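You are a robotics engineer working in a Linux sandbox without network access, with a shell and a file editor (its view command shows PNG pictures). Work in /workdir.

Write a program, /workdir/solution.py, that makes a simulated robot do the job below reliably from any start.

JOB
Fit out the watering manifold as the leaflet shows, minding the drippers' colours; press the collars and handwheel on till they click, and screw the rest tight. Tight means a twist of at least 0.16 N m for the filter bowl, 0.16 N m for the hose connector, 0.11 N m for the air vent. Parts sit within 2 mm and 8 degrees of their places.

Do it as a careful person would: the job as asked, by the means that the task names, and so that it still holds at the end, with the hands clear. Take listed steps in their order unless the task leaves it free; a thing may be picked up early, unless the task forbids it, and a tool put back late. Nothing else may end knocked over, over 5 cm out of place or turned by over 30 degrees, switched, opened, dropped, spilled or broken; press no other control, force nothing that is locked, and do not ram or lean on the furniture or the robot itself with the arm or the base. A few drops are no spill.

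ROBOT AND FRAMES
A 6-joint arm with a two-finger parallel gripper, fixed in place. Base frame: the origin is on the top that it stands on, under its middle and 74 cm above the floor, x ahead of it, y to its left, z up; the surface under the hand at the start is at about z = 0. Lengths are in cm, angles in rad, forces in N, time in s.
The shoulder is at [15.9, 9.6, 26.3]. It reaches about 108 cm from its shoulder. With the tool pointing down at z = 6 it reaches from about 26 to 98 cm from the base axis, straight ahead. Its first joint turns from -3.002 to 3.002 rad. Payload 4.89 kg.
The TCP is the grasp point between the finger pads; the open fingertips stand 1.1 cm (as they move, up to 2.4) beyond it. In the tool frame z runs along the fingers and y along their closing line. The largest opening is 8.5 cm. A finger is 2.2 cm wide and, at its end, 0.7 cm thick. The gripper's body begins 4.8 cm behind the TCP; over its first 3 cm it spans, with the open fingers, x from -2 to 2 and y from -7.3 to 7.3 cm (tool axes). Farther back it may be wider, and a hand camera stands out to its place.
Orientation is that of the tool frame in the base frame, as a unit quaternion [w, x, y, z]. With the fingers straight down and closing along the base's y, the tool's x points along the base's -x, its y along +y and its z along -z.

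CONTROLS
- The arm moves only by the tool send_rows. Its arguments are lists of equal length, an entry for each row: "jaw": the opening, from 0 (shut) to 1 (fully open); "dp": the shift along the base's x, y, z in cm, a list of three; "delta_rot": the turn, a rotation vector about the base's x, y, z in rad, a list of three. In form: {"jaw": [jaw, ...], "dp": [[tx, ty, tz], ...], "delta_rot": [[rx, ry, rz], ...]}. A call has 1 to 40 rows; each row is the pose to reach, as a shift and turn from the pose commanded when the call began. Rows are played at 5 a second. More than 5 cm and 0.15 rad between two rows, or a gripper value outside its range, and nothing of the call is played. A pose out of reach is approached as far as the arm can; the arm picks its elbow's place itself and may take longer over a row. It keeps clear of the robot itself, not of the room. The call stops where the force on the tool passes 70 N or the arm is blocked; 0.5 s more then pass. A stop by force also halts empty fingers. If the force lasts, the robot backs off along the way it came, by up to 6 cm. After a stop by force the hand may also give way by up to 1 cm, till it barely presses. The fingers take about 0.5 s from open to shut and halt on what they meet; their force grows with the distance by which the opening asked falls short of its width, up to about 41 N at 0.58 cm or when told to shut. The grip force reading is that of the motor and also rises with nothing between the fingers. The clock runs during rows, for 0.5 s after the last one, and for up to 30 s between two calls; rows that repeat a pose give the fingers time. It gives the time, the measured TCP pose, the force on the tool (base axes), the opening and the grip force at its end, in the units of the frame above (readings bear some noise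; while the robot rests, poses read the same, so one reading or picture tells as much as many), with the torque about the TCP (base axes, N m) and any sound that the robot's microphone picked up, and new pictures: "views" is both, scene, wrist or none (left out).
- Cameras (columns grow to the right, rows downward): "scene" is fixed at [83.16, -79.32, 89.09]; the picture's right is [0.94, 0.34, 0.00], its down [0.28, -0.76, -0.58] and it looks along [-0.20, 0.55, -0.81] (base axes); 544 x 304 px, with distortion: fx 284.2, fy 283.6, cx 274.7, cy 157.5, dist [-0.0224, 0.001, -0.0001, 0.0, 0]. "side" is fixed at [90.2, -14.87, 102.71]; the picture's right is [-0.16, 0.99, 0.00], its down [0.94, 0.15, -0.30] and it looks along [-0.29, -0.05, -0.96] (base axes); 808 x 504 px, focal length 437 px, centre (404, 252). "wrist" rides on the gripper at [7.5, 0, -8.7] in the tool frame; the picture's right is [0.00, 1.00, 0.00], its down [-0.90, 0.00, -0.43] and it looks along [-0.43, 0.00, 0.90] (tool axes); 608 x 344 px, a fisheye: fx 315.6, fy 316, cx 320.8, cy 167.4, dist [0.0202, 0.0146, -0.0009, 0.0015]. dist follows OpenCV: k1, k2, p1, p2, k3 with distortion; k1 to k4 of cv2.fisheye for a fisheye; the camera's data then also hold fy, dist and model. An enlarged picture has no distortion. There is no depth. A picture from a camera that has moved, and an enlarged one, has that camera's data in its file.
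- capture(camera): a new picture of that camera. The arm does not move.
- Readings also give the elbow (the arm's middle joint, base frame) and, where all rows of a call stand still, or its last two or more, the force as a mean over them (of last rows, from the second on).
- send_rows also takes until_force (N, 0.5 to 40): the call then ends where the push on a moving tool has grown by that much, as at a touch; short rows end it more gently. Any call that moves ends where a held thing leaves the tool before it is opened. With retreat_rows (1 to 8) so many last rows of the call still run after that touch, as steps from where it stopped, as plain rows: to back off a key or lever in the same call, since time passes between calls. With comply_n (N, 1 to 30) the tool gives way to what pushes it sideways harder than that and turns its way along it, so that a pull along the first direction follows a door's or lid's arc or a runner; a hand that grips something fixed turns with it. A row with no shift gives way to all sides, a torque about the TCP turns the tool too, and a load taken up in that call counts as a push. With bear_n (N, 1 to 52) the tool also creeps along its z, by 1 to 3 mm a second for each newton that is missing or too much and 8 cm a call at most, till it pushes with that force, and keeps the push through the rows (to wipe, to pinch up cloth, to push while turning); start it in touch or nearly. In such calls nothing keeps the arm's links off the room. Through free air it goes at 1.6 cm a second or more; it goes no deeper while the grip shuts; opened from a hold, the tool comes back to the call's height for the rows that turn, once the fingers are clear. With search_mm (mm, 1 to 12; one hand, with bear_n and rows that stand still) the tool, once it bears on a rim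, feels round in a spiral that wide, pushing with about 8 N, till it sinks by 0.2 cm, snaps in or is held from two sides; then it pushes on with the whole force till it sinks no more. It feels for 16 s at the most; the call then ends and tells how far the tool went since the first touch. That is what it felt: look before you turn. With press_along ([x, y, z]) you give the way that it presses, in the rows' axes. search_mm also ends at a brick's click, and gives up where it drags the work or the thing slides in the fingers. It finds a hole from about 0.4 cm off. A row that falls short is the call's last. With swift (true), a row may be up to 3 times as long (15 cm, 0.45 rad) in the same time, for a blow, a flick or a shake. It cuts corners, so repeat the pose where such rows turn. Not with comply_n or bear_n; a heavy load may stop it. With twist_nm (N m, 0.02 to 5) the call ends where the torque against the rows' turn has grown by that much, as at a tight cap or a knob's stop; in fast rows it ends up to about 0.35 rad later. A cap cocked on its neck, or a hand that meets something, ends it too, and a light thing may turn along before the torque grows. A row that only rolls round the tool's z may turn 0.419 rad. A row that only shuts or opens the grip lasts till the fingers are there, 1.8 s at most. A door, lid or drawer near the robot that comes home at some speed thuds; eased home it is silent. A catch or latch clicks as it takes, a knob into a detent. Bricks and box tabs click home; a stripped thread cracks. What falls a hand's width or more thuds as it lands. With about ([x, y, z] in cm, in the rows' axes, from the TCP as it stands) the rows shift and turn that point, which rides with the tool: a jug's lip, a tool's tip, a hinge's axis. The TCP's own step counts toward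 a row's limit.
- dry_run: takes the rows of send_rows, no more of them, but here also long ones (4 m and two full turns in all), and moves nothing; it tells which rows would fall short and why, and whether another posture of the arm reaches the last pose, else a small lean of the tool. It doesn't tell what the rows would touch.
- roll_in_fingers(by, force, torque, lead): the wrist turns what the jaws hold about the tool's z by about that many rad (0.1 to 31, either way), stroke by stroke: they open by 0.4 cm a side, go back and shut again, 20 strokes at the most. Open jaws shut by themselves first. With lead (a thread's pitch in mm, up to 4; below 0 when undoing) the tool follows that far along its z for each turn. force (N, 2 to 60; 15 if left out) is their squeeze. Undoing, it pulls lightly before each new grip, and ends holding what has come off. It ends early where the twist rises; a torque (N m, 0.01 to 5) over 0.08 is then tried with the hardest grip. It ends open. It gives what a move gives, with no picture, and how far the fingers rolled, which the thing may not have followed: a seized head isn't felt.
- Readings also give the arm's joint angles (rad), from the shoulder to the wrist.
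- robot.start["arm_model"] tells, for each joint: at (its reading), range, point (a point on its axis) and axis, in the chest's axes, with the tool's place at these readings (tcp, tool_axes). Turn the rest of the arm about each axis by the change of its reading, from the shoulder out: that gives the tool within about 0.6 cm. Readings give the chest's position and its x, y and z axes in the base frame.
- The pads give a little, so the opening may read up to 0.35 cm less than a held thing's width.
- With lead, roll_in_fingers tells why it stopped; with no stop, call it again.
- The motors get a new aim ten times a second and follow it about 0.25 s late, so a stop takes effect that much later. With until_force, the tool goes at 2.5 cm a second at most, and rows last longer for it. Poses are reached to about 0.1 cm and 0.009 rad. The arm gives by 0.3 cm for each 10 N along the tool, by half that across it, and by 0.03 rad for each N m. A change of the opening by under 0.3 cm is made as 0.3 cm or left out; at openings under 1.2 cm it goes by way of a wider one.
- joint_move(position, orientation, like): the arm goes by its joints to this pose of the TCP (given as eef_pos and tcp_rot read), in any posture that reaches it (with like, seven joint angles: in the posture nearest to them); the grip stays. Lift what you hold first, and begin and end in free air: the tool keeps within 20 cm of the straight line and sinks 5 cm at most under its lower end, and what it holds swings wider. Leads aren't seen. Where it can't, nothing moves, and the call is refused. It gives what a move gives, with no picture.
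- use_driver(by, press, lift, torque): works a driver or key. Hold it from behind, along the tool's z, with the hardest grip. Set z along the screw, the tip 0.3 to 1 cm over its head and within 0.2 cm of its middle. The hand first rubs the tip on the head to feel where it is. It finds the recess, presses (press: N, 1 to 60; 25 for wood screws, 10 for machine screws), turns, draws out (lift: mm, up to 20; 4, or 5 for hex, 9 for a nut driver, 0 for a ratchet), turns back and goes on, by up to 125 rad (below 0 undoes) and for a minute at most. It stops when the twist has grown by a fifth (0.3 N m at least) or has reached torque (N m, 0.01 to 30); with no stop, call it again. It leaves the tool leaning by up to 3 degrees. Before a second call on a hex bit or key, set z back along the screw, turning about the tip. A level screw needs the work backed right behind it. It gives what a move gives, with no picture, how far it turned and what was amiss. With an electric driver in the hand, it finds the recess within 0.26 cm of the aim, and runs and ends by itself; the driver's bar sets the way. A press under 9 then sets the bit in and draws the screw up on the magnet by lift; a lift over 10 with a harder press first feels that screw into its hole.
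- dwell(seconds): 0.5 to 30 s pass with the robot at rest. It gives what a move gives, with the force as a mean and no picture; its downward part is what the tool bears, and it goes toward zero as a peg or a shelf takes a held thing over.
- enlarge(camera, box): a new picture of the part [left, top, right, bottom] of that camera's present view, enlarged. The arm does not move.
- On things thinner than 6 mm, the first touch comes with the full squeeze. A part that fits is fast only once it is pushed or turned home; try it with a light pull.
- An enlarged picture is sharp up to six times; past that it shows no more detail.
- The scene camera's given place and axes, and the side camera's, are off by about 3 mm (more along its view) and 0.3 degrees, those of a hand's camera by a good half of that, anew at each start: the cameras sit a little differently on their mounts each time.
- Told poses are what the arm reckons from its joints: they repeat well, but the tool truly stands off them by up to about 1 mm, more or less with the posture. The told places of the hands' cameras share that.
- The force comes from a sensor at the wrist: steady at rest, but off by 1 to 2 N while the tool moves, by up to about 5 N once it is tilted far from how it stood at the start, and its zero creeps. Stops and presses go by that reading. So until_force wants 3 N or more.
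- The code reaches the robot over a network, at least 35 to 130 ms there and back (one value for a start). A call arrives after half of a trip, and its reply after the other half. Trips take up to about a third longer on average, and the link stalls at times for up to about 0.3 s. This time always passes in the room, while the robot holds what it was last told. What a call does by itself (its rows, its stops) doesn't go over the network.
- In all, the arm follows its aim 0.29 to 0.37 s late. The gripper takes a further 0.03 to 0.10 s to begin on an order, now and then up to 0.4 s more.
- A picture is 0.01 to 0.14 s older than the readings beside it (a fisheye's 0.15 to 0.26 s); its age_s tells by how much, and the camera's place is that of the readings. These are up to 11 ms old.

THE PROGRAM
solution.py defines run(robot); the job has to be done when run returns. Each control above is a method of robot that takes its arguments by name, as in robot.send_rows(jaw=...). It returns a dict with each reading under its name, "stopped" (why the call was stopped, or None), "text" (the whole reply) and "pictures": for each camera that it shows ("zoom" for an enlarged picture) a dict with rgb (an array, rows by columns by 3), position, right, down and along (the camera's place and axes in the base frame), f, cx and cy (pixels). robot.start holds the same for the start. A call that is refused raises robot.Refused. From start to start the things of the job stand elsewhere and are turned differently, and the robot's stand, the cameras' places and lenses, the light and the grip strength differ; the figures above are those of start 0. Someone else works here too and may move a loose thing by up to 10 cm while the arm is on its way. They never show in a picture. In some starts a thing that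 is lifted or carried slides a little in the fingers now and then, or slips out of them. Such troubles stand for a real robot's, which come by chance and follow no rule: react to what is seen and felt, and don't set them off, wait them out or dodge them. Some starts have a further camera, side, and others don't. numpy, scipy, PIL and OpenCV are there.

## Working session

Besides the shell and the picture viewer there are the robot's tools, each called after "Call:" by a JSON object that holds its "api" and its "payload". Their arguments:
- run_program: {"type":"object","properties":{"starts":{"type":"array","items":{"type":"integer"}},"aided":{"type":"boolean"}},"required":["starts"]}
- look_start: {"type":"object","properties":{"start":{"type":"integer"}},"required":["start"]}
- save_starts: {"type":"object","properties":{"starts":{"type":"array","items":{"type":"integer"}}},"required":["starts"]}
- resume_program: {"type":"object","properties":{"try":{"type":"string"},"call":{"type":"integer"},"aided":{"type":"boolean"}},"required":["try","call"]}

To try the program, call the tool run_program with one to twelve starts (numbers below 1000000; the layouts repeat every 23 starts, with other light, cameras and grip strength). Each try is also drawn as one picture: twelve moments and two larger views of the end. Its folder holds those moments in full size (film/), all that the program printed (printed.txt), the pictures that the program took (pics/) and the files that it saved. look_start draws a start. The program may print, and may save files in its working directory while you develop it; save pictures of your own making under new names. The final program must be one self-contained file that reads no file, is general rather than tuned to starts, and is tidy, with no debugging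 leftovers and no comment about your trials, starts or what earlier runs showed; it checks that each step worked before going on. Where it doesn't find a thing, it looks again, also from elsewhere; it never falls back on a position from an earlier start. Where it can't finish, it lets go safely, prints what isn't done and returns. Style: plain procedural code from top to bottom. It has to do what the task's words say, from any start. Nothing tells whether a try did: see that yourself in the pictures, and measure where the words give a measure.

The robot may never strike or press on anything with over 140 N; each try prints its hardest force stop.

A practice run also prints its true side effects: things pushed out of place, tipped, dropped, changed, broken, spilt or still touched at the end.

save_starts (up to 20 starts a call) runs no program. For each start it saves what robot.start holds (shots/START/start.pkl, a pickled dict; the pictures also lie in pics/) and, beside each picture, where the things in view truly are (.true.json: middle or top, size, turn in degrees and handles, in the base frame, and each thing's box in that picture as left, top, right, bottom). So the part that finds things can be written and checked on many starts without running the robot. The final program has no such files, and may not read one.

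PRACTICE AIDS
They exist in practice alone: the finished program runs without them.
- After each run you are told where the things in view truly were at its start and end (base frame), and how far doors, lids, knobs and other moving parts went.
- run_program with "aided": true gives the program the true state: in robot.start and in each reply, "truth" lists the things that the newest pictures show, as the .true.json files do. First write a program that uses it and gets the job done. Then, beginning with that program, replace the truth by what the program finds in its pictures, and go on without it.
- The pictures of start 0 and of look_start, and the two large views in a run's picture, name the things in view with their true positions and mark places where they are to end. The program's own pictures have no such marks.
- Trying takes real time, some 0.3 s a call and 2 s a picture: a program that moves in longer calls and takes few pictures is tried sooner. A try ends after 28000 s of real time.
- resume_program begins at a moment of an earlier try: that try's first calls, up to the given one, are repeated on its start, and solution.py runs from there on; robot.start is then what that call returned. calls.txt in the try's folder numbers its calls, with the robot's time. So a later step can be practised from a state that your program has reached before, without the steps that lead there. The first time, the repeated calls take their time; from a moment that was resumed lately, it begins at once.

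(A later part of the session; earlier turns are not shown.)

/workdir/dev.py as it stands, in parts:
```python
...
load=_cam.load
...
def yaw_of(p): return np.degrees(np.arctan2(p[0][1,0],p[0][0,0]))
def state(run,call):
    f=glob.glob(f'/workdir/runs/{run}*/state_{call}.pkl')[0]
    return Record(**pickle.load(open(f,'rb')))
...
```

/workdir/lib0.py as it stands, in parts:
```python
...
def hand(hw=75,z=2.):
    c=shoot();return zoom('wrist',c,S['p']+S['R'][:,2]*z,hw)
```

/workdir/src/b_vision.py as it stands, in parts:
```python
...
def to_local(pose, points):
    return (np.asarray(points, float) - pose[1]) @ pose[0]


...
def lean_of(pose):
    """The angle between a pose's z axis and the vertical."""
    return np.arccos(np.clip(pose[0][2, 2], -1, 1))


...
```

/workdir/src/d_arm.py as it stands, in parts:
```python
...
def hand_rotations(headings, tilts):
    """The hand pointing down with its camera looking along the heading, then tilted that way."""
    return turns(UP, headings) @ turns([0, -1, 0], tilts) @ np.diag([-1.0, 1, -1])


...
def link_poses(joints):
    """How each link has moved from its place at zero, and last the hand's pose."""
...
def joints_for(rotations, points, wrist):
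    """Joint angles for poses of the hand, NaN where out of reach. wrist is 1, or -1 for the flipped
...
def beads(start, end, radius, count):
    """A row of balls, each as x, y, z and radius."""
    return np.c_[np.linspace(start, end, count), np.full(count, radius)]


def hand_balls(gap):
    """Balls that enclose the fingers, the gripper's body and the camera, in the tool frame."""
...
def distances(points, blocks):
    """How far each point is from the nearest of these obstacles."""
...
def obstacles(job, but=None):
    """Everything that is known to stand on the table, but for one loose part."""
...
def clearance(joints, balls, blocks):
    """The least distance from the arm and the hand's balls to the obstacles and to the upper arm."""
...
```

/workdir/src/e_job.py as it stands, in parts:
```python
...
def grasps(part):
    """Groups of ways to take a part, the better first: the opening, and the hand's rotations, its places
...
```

```bash
cd /workdir && grep -n -B3 -A22 "SETBACK it found" runs/028_start462/log.txt | cut -c1-220 | head -80; sed -n 368,392p runs/028_start462/calls.txt | cut -c1-260; echo; sed -n '/== 15/,/== 16/p' runs/028_start465/log.txt | cut -c1-220
```

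```text
130-  approach 0.0 4.6
131-  again 0.95 0.68 [ 0.015  0.027 -0.   ] False
132-  gripped collar [ 32.747 -12.162  -0.   ] gap 2.68 50.1 [ 0.63 -0.25  2.1 ] tilt 0.0 axis [ 0.    -0.003 -1.   ] -1.576
133:SETBACK it found no way there; nothing moved 374
134-== 11 ('fit_part', 'collar') call 374 t 493.5
135:SETBACK it found no way there; nothing moved 378
136-== 11 ('fit_part', 'collar') call 378 t 499.1
137:SETBACK it found no way there; nothing moved 382
138-== 11 ('fit_part', 'collar') call 382 t 504.7
139-  set down [54.013 -9.004 -0.27 ] lean 0.01 tilt -0.0 low -0.28
140-  approach 0.0 4.6
141-  again 0.85 0.5 [ 0.013  0.007 -0.   ] False
142-  gripped collar [54.026 -8.997 -0.   ] gap 2.64 50.1 [ 0.69 -0.09  0.65] tilt 0.01 axis [-0.003 -0.005 -1.   ] 1.576
143-  seat [ 72.935 -43.698   0.   ] 0.56 [ 0.008  0.011 -0.   ] 0.35
144-  held [0.036 0.    2.85 ] [([0.02, 0.03, 2.88], 0.0, 0.87), ([0.02, 0.03, 2.88], 0.0, 0.87)] 
145-    down 545.0 [ 72.957 -43.69    4.988] F [ 0.  -0.2 -0.3] gap 2.64  
146-    push 10 548.2 [ 73.002 -43.708   3.868] F [-0.2  0.3  1.2] gap 2.64 STOP 
147-    off [-0.06   0.055]
148-    push 16 551.0 [ 73.009 -43.718   3.868] F [-0.4  0.7  1.3] gap 2.64 STOP 
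149-    push 24 554.5 [ 73.024 -43.731   3.858] F [0.7 0.7 2.4] gap 2.64 STOP 
150-      heard snap 559.1
151-    push 32 559.1 [ 73.032 -43.841   3.498] F [-4.8  4.2 30. ] gap 2.64  
152-  inspect [ 0.06  -0.055 -0.072] 0.84
153-== 12 ('fit_part', 'hose connector') call 417 t 563.8
154-  approach 0.0 4.6
155-  again 1.09 0.57 [ 0.053 -0.038  0.   ] False
156-  gripped hose connector [ 87.529 -31.458  -0.   ] gap 2.76 50.1 [ 0.54 -0.06  0.42] tilt 0.0 axis [-0.004 -0.    -1.   ] 1.567
157-  seat [ 66.346 -22.489  -0.   ] 0.47 [ 0.015 -0.012 -0.   ] 0.45
158-  held [0.004 0.    2.87 ] [([-0.01, 0.02, 2.87], 0.0, 0.93), ([-0.01, 0.02, 2.87], 0.0, 0.93)] 
159-    push 10 588.8 [ 66.355 -22.501   4.423] F [-0.3  0.1  0.4] gap 2.76 STOP 
368 486.1 s send_rows
369 487.6 s send_rows
370 489.1 s send_rows
371 489.2 s dry_run
372 491.3 s send_rows
373 493.5 s joint_move
374 493.7 s dry_run
375 496.9 s send_rows
376 499.1 s joint_move
377 499.3 s dry_run
378 502.6 s send_rows
379 504.7 s joint_move
380 505.0 s dry_run
381 508.3 s send_rows
382 512.6 s send_rows
383 514.1 s send_rows
384 515.8 s send_rows
385 516.0 s dry_run
386 518.5 s send_rows
387 520.4 s joint_move
388 522.0 s joint_move
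389 523.6 s joint_move
390 525.5 s joint_move
391 525.6 s dry_run
392 527.9 s send_rows

== 15 ('fit_part', 'filter seal') call 520 t 919.2
  approach 2.2 5.2
  again 1.04 1.08 [ 0.048  0.058 -0.   ] False
  gripped filter seal [94.221 28.652 -0.   ] gap 2.55 5.5 [0.99 0.36 1.05] tilt 0.16 axis [-0.162  0.002 -0.987] 1.538
  set down [41.984 20.956 -0.266] lean 0.01 tilt 0.16 low -0.28
  approach 0.0 5.6
  again 1.03 1.05 [-0.123  0.04  -0.   ] False
  gripped filter seal [41.86  20.996 -0.   ] gap 2.77 3.0 [0.07 0.59 0.52] tilt 0.01 axis [ 0.008  0.003 -1.   ] 1.571
      stopped stopped in row 1: the held thing left the tool; the commanded pose is now the measured one 968.3 [72.07 29.95 12.09]
SETBACK the filter seal has left the fingers 554
== 15 ('fit_part', 'filter seal') call 554 t 968.3
  suspect [72.07  29.966  4.   ] 1.13
  examined filter seal [72.171 29.96   5.498] lean 0.15 0.97 [2.899 4.197 5.498]
  approach 1.9 5.2
  again 0.98 1.02 [ 0.012  0.007 -0.   ] False
  gripped filter seal [72.132 29.938  5.102] gap 3.63 41.6 [ 0.26 -0.12 -0.66] tilt 0.16 axis [-0.015  0.003 -1.   ] 1.618
      stopped stopped in row 4: the held thing left the tool; the commanded pose is now the measured one 1015.2 [72.14 29.89  9.92]
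SETBACK the filter seal has left the fingers 585
== 15 ('fit_part', 'filter seal') call 585 t 1015.2
  suspect [72.07  29.966  4.   ] 1.17
  examined filter seal [72.18  29.841  5.539] lean 0.16 0.94 [2.889 4.079 5.539]
  approach 1.8 5.2
  again 0.98 1.01 [ 0.006 -0.011 -0.   ] False
  gripped filter seal [72.15  29.882  5.144] gap 3.81 45.8 [ 0.76 -0.78 -0.17] tilt 0.17 axis [-0.007 -0.003 -1.   ] 1.417
      stopped stopped in row 4: the held thing left the tool; the commanded pose is now the measured one 1053.9 [72.37 29.55  9.88]
SETBACK the filter seal has left the fingers 612
== 15 ('fit_part', 'filter seal') call 612 t 1053.9
  suspect [72.07  29.966  4.   ] 1.17
  examined filter seal [72.169 29.974  5.463] lean 0.13 0.89 [2.899 4.212 5.463]
  approach 2.0 5.2
  again 1.02 1.04 [-0.027  0.036 -0.   ] False
  gripped filter seal [72.099 29.982  5.067] gap 3.59 49.5 [ 0.39 -0.03 -1.04] tilt 0.0 axis [-0.125  0.003 -0.992] 1.574
      stopped stopped in row 4: the held thing left the tool; the commanded pose is now the measured one 1101.5 [72.52 30.27  9.9 ]
  set down [42.038 20.97   0.169] lean 0.0 tilt 0.13 low 0.17
  approach 0.0 5.6
  again 1.04 1.09 [ 0.023 -0.003 -0.   ] False
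  gripped filter seal [42.061 20.966 -0.   ] gap 2.77 3.3 [ 0.7  -0.07  1.44] tilt 0.0 axis [-0.003 -0.003 -1.   ] 1.571
  seat [72.054 29.976 -0.   ] 0.52 [ 0.037  0.016 -0.   ] 0.62
  held [0.024 0.    2.61 ] [([0.12, 0.07, 2.61], 0.01, 0.62), ([0.25, 0.08, 2.45], 0.05, 0.63)] SLID
    down 1135.9 [72.091 30.035  5.774] F [ 1.1  0.2 -0.4] gap 3.59  
    push 10 1137.8 [72.091 30.035  5.484] F [0.7 0.  0.2] gap 3.59 STOP 
      stopped stopped in row 10: it sank and bears again, or is held from two sides; the commanded pose is now the measured one 1144.7 [72.14 29.97  7.57]
    search 1144.7 [71.956 29.915  5.117] F [-1.25 -0.55  7.57] gap 3.59 STOP 
    off [-0.014  0.011]
    push 16 1146.4 [71.956 29.915  5.117] F [ 0.5  0.1 -0.2] gap 3.59 STOP 
    push 26 1150.9 [72.031 29.966  4.637] F [ 0.7 -0.3  0.2] gap 3.59 STOP 
  inspect [0.07  0.04  0.015] 1.03
== 16 ('fit_part', 'filter screen') call 677 t 1154.1
```

```bash
cd /workdir && sed -n '/== 17/,$p' runs/028_start466/log.txt | cut -c1-420 | head -30; sed -n '/== 14/,/== 15/p' runs/028_start462/log.txt | cut -c1-220;  sed -n '/SETBACK/,$p' runs/028_start464/log.txt | cut -c1-200 | head -24
```

```text
== 17 ('fit_part', 'filter bowl') call 612 t 1033.3
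SETBACK there is no free way to the filter bowl 613
== 17 ('fit_part', 'filter bowl') call 613 t 1035.9
SETBACK there is no free way to the filter bowl 621
== 17 ('fit_part', 'filter bowl') call 621 t 1056.6
SETBACK there is no free way to the filter bowl 629
== 17 ('fit_part', 'filter bowl') call 629 t 1076.4
SETBACK there is no free way to the filter bowl 637
== 17 ('fit_part', 'filter bowl') call 637 t 1095.6
SETBACK there is no free way to the filter bowl 645
== 17 ('fit_part', 'filter bowl') call 645 t 1115.7
SETBACK there is no free way to the filter bowl 653
== 17 ('fit_part', 'filter bowl') call 653 t 1136.4
SETBACK there is no free way to the filter bowl 661
== 17 ('fit_part', 'filter bowl') call 661 t 1156.9
SETBACK there is no free way to the filter bowl 669
== 17 ('withdraw',) call 669 t 1175.8
== 14 ('fit_part', 'handwheel') call 481 t 798.1
  approach 0.7 5.0
  again 1.13 0.6 [ 0.046 -0.05   0.   ] False
  gripped handwheel [ 87.354 -44.12    0.   ] gap 0.0 35.8 [0.87 0.48 0.05] tilt 0.17 axis [ 0.166 -0.004 -0.986] 1.419
SETBACK the fingers have not closed on the handwheel 497
== 14 ('fit_part', 'handwheel') call 497 t 819.8
  approach 0.0 5.4
  again 1.13 0.6 [ 0.033 -0.011  0.   ] False
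  gripped handwheel [ 86.917 -36.591   0.   ] gap 3.56 49.8 [0.58 0.58 0.74] tilt 0.0 axis [-0.001 -0.002 -1.   ] 1.574
  seat [ 69.813 -27.201   0.   ] 0.57 [ 0.042 -0.065  0.   ] 0.62
  held [-0.01  0.    3.29] [([0.0, 0.0, 3.28], 0.0, 0.9), ([0.0, 0.0, 3.28], 0.0, 0.9)] 
    push 10 856.6 [ 69.843 -27.282   4.987] F [0.6 0.7 0.1] gap 3.56 STOP 
      stopped stopped in row 10: it sank and bears again, or is held from two sides; the commanded pose is now the measured one 859.7 [ 69.83 -27.29   7.45]
    search 859.7 [ 69.835 -27.286   4.167] F [-1.5   1.83  6.87] gap 3.56 STOP 
    off [-0.041 -0.038]
    push 16 861.5 [ 69.855 -27.276   4.167] F [1.1 0.7 0.6] gap 3.56 STOP 
    push 24 864.4 [ 69.855 -27.276   4.167] F [0.8 0.7 1.2] gap 3.56 STOP 
      heard snap 868.1
    push 32 868.1 [ 69.849 -27.224   4.027] F [0.1 1.5 1.4] gap 3.56 STOP 
  inspect [0.019 0.013 0.021] 1.07
== 15 ('fit_part', 'filter seal') call 536 t 871.5
SETBACK the red dripper has left the fingers 137
== 3 ('fit_part', 'red dripper') call 137 t 176.4
  suspect [ 60.74 -13.25   1.4 ] 0.92
  examined red dripper [ 61.139 -13.576   0.761] lean 1.68 0.76 [-19.331   8.72    0.761]
  approach 4.8 2.9
  again 0.83 0.49 [ 0.028  0.032 -0.   ] False
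  gripped red dripper [ 60.16  -11.711   0.999] gap 1.26 43.8 [ 0.22 -0.24  0.27] tilt 0.16 axis [-0.999 -0.004 -0.05 ] 1.491
  set down [ 58.957 -10.146   0.877] lean 1.57 tilt -0.05 low 0.02
  examined red dripper [ 60.097 -12.059   0.758] lean 1.69 0.69 [-21.094   9.246   0.758]
  approach 4.8 2.9
  again 0.84 0.5 [ 0.014  0.046 -0.   ] False
  gripped red dripper [ 59.079 -10.195   1.004] gap 1.26 44.1 [ 0.43 -0.06  0.35] tilt 0.16 axis [-0.999  0.003 -0.045] 1.485
  set down [ 58.98  -10.247   0.873] lean 1.57 tilt -0.05 low 0.01
  examined red dripper [ 60.069 -12.112   0.763] lean 1.68 0.72 [-21.082   9.188   0.763]
  approach 4.8 2.9
  again 0.82 0.52 [ 0.005  0.055 -0.   ] False
  gripped red dripper [ 59.036 -10.24    0.997] gap 1.18 43.6 [0.68 0.01 0.97] tilt 0.16 axis [-0.999 -0.004 -0.05 ] 1.485
  set down [ 59.007 -10.202   0.884] lean 1.57 tilt -0.05 low 0.03
  examined red dripper [ 60.161 -12.182   0.76 ] lean 1.69 0.73 [-20.967   9.191   0.76 ]
  approach 4.8 2.9
  again 0.85 0.52 [ 0.006  0.024 -0.   ] False
  gripped red dripper [ 59.137 -10.338   1.001] gap 1.26 44.2 [ 0.36 -0.13  0.17] tilt 0.16 axis [-0.999  0.002 -0.045] 1.491
  set down [ 58.949 -10.171   0.887] lean 1.57 tilt -0.05 low 0.02
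  examined red dripper [ 60.081 -12.125   0.756] lean 1.69 0.72 [-21.065   9.185   0.756]
```

```bash
cd /workdir && cat > t23.py <<'E'
from dev import *
for run,call in (('028_start462',374),('028_start462',378),('028_start462',382)):
    job=state(run,call); print(job.joints, job.hand[1])
job=state('028_start462',374)
start=job.joints; wrist=np.sign(start[4])
rotation, point = link_poses(start)[-1]
end = np.r_[joints_for(hand_rotations(start[0] + np.pi / 2, 0), point, -wrist)[:5], 0]
shares = np.linspace(0, 1, 41)[:, None]
path = start + shares * (end - start) - 0.25 * np.sin(np.pi * shares) * [0, 1, 0, 0, 0, 0]
for q in path[[0,6,12,20,28,34,40]]: print(q, link_poses(q)[-1][1])
job=state('028_start466',612)
print([ (p.kind,p.pose[1]) for p in job.loose], job.leaflet[1], yaw_of(job.leaflet), to_local(job.leaflet,job.loose[0].pose[1]))
part=job.loose[0]
for o,(rot,stops,costs) in grasps(part):
    J=joints_for(np.repeat(rot[:,None],4,1),stops,1); ok=np.isfinite(J).all((1,2))&np.isfinite(costs)
    c=clearance(J[ok],hand_balls(o),obstacles(job,but=part)).min(1) if ok.any() else np.array([-9])
    print(o,len(rot),ok.sum(),c.max())
E
python3 t23.py; grep -n "joint_move" runs/028_start465/calls.txt | head -20; grep -n -B3 -A8 "SETBACK it found" runs/028_start465/log.txt | cut -c1-200 | head -30
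```

```text
[-0.894 -0.215  2.072 -0.147 -0.63  -0.009] [55.03 -8.46 41.69]
[-0.895 -0.22   2.079 -0.138 -0.628 -0.002] [54.97 -8.39 41.67]
[-0.895 -0.216  2.073 -0.145 -0.628 -0.002] [55.   -8.41 41.69]
[-0.894 -0.215  2.072 -0.147 -0.63  -0.009] [55.039 -8.424 41.694]
[-0.826 -0.3    2.012  0.122 -0.3   -0.008] [55.349  0.334 51.259]
[-0.759 -0.361  1.952  0.39   0.03  -0.006] [51.538  8.628 55.68 ]
[-0.668 -0.371  1.872  0.749  0.47  -0.004] [46.111 12.886 53.804]
[-0.578 -0.286  1.792  1.107  0.911 -0.003] [45.648  7.851 48.111]
[-0.51  -0.169  1.732  1.376  1.241 -0.001] [49.193  0.161 44.146]
[-0.443 -0.028  1.672  1.645  1.571  0.   ] [55.039 -8.424 41.694]
[('filter bowl', array([104.485, -32.169,   0.   ]))] [ 80.233 -17.837  -0.005] -42.660625800851335 [27.548  5.895  0.015]
6.56 24 0 -9
5.859999999999999 72 0 -9
6.58 2592 162 -2.006769713695042
5.88 2592 162 -1.6449827317256187
6.38 0 0 -9
5.58 0 0 -9
334:334 472.7 s joint_move
335:335 474.3 s joint_move
336:336 476.0 s joint_move
337:337 477.9 s joint_move
349:349 500.0 s joint_move
352:352 505.7 s joint_move
355:355 511.4 s joint_move
364:364 528.5 s joint_move
365:365 530.1 s joint_move
366:366 531.7 s joint_move
367:367 533.7 s joint_move
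132-  approach 0.0 4.6
133-  again 0.73 0.48 [ 0.072 -0.022 -0.   ] False
134-  gripped collar [24.835 21.066 -0.   ] gap 2.66 49.7 [ 0.11  0.33 -0.09] tilt 0.0 axis [ 0.004 -0.003 -1.   ] -1.571
135:SETBACK it found no way there; nothing moved 350
136-== 11 ('fit_part', 'collar') call 350 t 500.0
137:SETBACK it found no way there; nothing moved 354
138-== 11 ('fit_part', 'collar') call 354 t 505.7
139:SETBACK it found no way there; nothing moved 358
140-== 11 ('fit_part', 'collar') call 358 t 511.4
141-  set down [42.006 21.073 -0.31 ] lean 0.0 tilt -0.0 low -0.31
142-  approach 0.0 4.6
143-  again 0.76 0.54 [-0.022  0.039 -0.   ] False
144-  gripped collar [41.984 21.112 -0.   ] gap 2.63 49.6 [-0.02 -0.42  0.11] tilt 0.01 axis [-0.006  0.001 -1.   ] 1.571
145-  seat [80.896 23.634  0.   ] 0.52 [-0.018  0.007 -0.   ] 0.27
146-  held [-0.019  0.     2.78 ] [([-0.05, -0.0, 2.84], 0.0, 0.84), ([-0.05, -0.0, 2.84], 0.0, 0.84)] 
147-    down 558.1 [80.887 23.627  4.946] F [-0.4 -0.3  0. ] gap 2.63  
```

View /workdir/runs/028_start466/film.png

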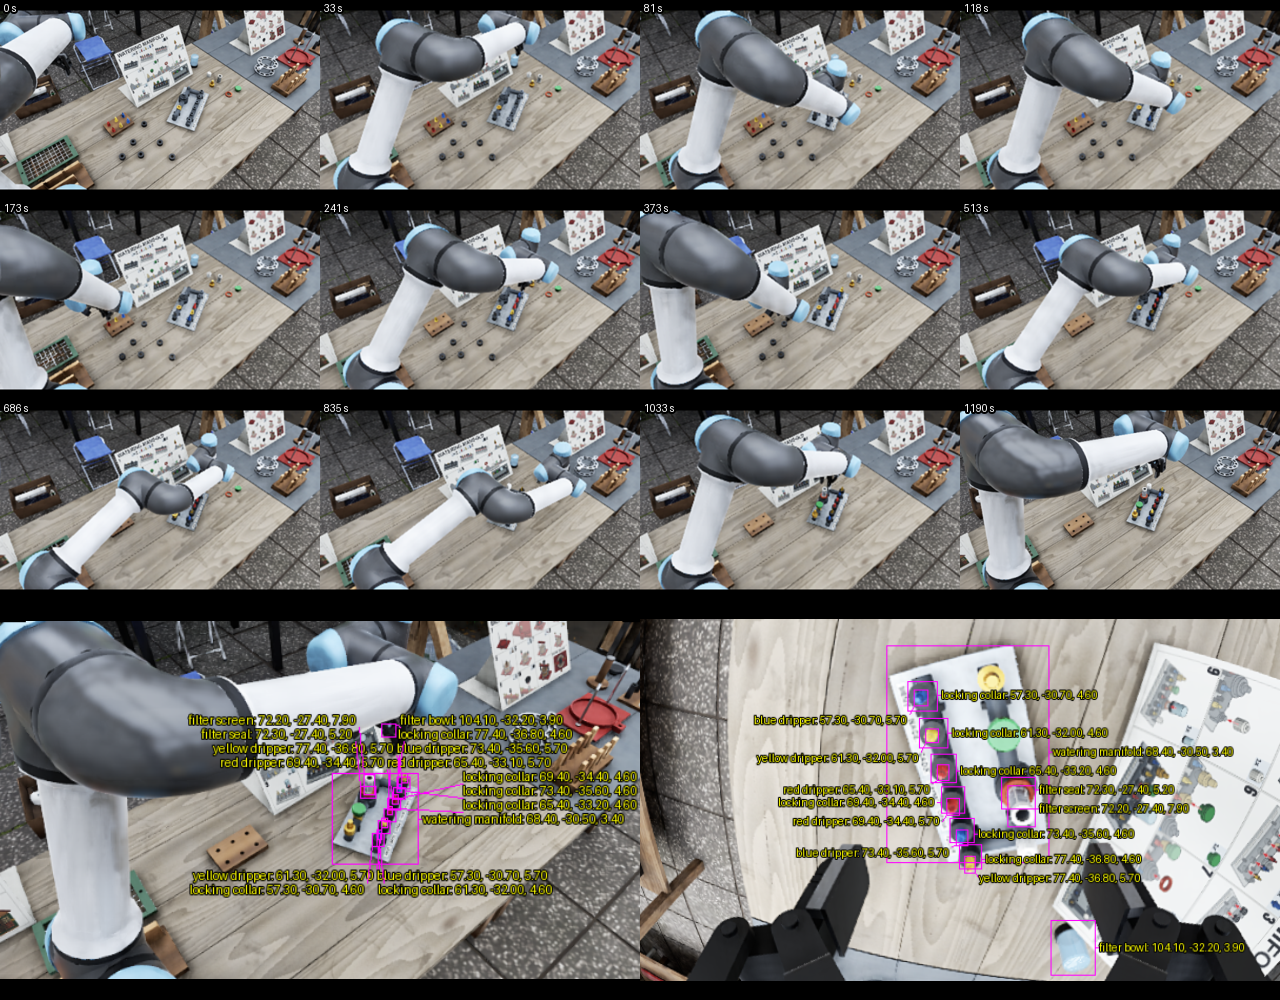

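```bash
cd /workdir && cat > t23.py <<'E'
from dev import *
job=state('028_start466',612)
part=job.loose[0]
def offenders(joints,balls,blocks):
    links = link_poses(joints)
    def placed(link, group): return group[:, :3] @ np.swapaxes(links[link][0], -1, -2) + links[link][1][..., None, :]
    groups = [(6, balls), (2, beads((6, 1, 68.8), (6, 15.8, 68.8), 6, 4)), (2, beads((6, .7, 74), (6, .7, 104), 5, 6)),
              (3, beads((6, -1.3, 108), (6, 12.7, 108), 5, 4)), (4, beads((5, 13.4, 108), (17, 13.4, 108), 5, 3)),
              (4, beads((16, 11.4, 108), (16, 15.4, 108), 5, 2))]
    out=[]
    for n,g in enumerate(groups):
        p=placed(*g); r=np.array([distances(p,[b])-g[1][:,3] for b in blocks]); k=np.unravel_index(r.argmin(),r.shape)
        if r.min()<1: out.append((n,int(k[1]),'block',int(k[0]),round(r.min(),1),to_local(job.leaflet,p[k[1]]).round(1)))
    return out
for o,(rot,stops,costs) in list(grasps(part))[3:4]:
    J=joints_for(np.repeat(rot[:,None],4,1),stops,1); ok=np.flatnonzero(np.isfinite(J).all((1,2))&np.isfinite(costs))
    c=clearance(J[ok],hand_balls(o),obstacles(job,but=part))
    for i in np.argsort(-c.min(1))[:12]:
        k=ok[i]; print(c[i],'tilt',np.pi-lean_of((rot[k],0)),'z',rot[k][:,2],'x',rot[k][:,0],stops[k,-1],J[k,-1,2], offenders(J[k,c[i].argmin()],hand_balls(o),obstacles(job,but=part)))
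E
python3 t23.py; python3 - <<'E'
import json,glob,numpy as np
for s in range(23):
    T={}
    for f in glob.glob(f'/workdir/shots/{s}/pics/*.true.json'):
        d=json.load(open(f)); d=d['things'] if isinstance(d,dict) else d
        for t in d: T[t['name']]=t
    print(s,[(n,T[n].get('centre')) for n in T if 'bowl' in n or 'manifold' in n], [round(float(np.hypot(T[n]['centre'][0]-6,T[n]['centre'][1])),1) for n in T if 'bowl' in n])
E
```

```text
[ 0.564 -0.17  -1.576 -1.645] tilt 0.7999999999999998 z [ 0.693  0.186 -0.697] x [0.673 0.18  0.717] [103.238 -32.504   6.679] 0.4397057241892683 [(0, 32, 'block', 4, np.float64(-1.6), array([21.2,  5.2,  8.3]))]
[ 0.564 -0.17  -1.576 -1.645] tilt 0.7999999999999998 z [ 0.693  0.186 -0.697] x [-0.673 -0.18  -0.717] [103.238 -32.504   6.679] 0.4397057241892683 [(0, 15, 'block', 4, np.float64(-1.6), array([21.2,  5.2,  8.3]))]
[ 0.564 -0.17  -1.576 -1.645] tilt 0.7999999999999998 z [ 0.693  0.186 -0.697] x [-0.673 -0.18  -0.717] [103.238 -32.504   6.679] 0.4397057241892683 [(0, 15, 'block', 4, np.float64(-1.6), array([21.2,  5.2,  8.3]))]
[ 0.564 -0.17  -1.576 -1.645] tilt 0.7999999999999998 z [ 0.693  0.186 -0.697] x [0.673 0.18  0.717] [103.238 -32.504   6.679] 0.4397057241892683 [(0, 32, 'block', 4, np.float64(-1.6), array([21.2,  5.2,  8.3]))]
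[ 0.564 -0.17  -1.576 -1.645] tilt 0.7999999999999998 z [ 0.693  0.186 -0.697] x [0.673 0.18  0.717] [103.238 -32.504   6.679] 0.4397057241892683 [(0, 32, 'block', 4, np.float64(-1.6), array([21.2,  5.2,  8.3]))]
[ 0.564 -0.17  -1.576 -1.645] tilt 0.7999999999999998 z [ 0.693  0.186 -0.697] x [-0.673 -0.18  -0.717] [103.238 -32.504   6.679] 0.4397057241892683 [(0, 15, 'block', 4, np.float64(-1.6), array([21.2,  5.2,  8.3]))]
[ 0.73   0.372 -1.059 -1.751] tilt 0.96 z [ 0.77   0.28  -0.574] x [-0.539 -0.196 -0.819] [103.1   -32.674   6.457] 0.4119516971786302 [(0, 15, 'block', 4, np.float64(-1.8), array([21. ,  4.3,  7.7])), (4, 0, 'block', 49, np.float64(0.9), array([  9.3, -14.1,  13.4]))]
[ 0.73   0.372 -1.059 -1.751] tilt 0.96 z [ 0.77   0.28  -0.574] x [-0.539 -0.196 -0.819] [103.1   -32.674   6.457] 0.4119516971786302 [(0, 15, 'block', 4, np.float64(-1.8), array([21. ,  4.3,  7.7])), (4, 0, 'block', 49, np.float64(0.9), array([  9.3, -14.1,  13.4]))]
[ 0.73   0.372 -1.059 -1.751] tilt 0.96 z [ 0.77   0.28  -0.574] x [-0.539 -0.196 -0.819] [103.1   -32.674   6.457] 0.4119516971786302 [(0, 15, 'block', 4, np.float64(-1.8), array([21. ,  4.3,  7.7])), (4, 0, 'block', 49, np.float64(0.9), array([  9.3, -14.1,  13.4]))]
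[ 0.73   0.372 -1.059 -1.751] tilt 0.96 z [ 0.77   0.28  -0.574] x [0.539 0.196 0.819] [103.1   -32.674   6.457] 0.4119516971786283 [(0, 32, 'block', 4, np.float64(-1.8), array([21. ,  4.3,  7.7])), (4, 0, 'block', 49, np.float64(0.9), array([  9.3, -14.1,  13.4]))]
[ 0.73   0.372 -1.059 -1.751] tilt 0.96 z [ 0.77   0.28  -0.574] x [0.539 0.196 0.819] [103.1   -32.674   6.457] 0.4119516971786283 [(0, 32, 'block', 4, np.float64(-1.8), array([21. ,  4.3,  7.7])), (4, 0, 'block', 49, np.float64(0.9), array([  9.3, -14.1,  13.4]))]
[ 0.73   0.372 -1.059 -1.751] tilt 0.96 z [ 0.77   0.28  -0.574] x [0.539 0.196 0.819] [103.1   -32.674   6.457] 0.4119516971786283 [(0, 32, 'block', 4, np.float64(-1.8), array([21. ,  4.3,  7.7])), (4, 0, 'block', 49, np.float64(0.9), array([  9.3, -14.1,  13.4]))]
0 [('watering manifold', [69.9, -33.2, 3.4]), ('filter bowl', [101.1, -32.1, 3.9])] [100.4]
1 [('watering manifold', [31.9, 1.1, 3.4]), ('filter bowl', [65.4, 3.3, 3.9])] [59.5]
2 [('watering manifold', [69.4, -33.3, 3.4]), ('filter bowl', [95.7, -41.6, 3.9])] [98.9]
3 [('watering manifold', [69.1, -26.9, 3.4]), ('filter bowl', [98.9, -33.1, 3.9])] [98.6]
4 [('watering manifold', [70.7, -32.3, 3.4]), ('filter bowl', [98.0, -40.8, 3.9])] [100.6]
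5 [('watering manifold', [70.0, 25.3, 3.4]), ('filter bowl', [98.9, 46.0, 3.9])] [103.7]
6 [('watering manifold', [68.4, -30.5, 3.4]), ('filter bowl', [104.1, -32.2, 3.9])] [103.2]
7 [('watering manifold', [67.5, -33.6, 3.4]), ('filter bowl', [100.7, -31.2, 3.9])] [99.7]
8 [('watering manifold', [34.0, 8.6, 3.4]), ('filter bowl', [62.9, 9.4, 3.9])] [57.7]
9 [('watering manifold', [69.2, -27.3, 3.4]), ('filter bowl', [101.6, -34.7, 3.9])] [101.7]
10 [('watering manifold', [33.8, 6.6, 3.4]), ('filter bowl', [67.8, -3.9, 3.9])] [61.9]
11 [('watering manifold', [39.0, 8.8, 3.4]), ('filter bowl', [66.8, 2.6, 3.9])] [60.9]
12 [('watering manifold', [35.4, 9.2, 3.4]), ('filter bowl', [63.0, 3.9, 3.9])] [57.1]
13 [('watering manifold', [66.5, -30.5, 3.4]), ('filter bowl', [95.8, -42.4, 3.9])] [99.3]
14 [('watering manifold', [71.2, -25.7, 3.4]), ('filter bowl', [100.6, -35.1, 3.9])] [100.9]
15 [('watering manifold', [32.2, -2.1, 3.4]), ('filter bowl', [37.8, -32.1, 3.9])] [45.2]
16 [('watering manifold', [72.0, -26.3, 3.4]), ('filter bowl', [99.8, -44.8, 3.9])] [103.9]
17 [('watering manifold', [69.0, -27.8, 3.4]), ('filter bowl', [97.6, -41.1, 3.9])] [100.4]
18 [('watering manifold', [36.8, 5.1, 3.4]), ('filter bowl', [63.4, -7.4, 3.9])] [57.9]
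19 [('watering manifold', [32.7, 11.0, 3.4]), ('filter bowl', [60.5, -7.6, 3.9])] [55.0]
20 [('watering manifold', [72.7, -28.6, 3.4]), ('filter bowl', [99.5, -44.3, 3.9])] [103.5]
21 [('watering manifold', [32.7, 12.3, 3.4]), ('filter bowl', [62.8, -1.3, 3.9])] [56.8]
22 [('watering manifold', [35.5, 9.1, 3.4]), ('filter bowl', [61.9, -9.8, 3.9])] [56.8]
```

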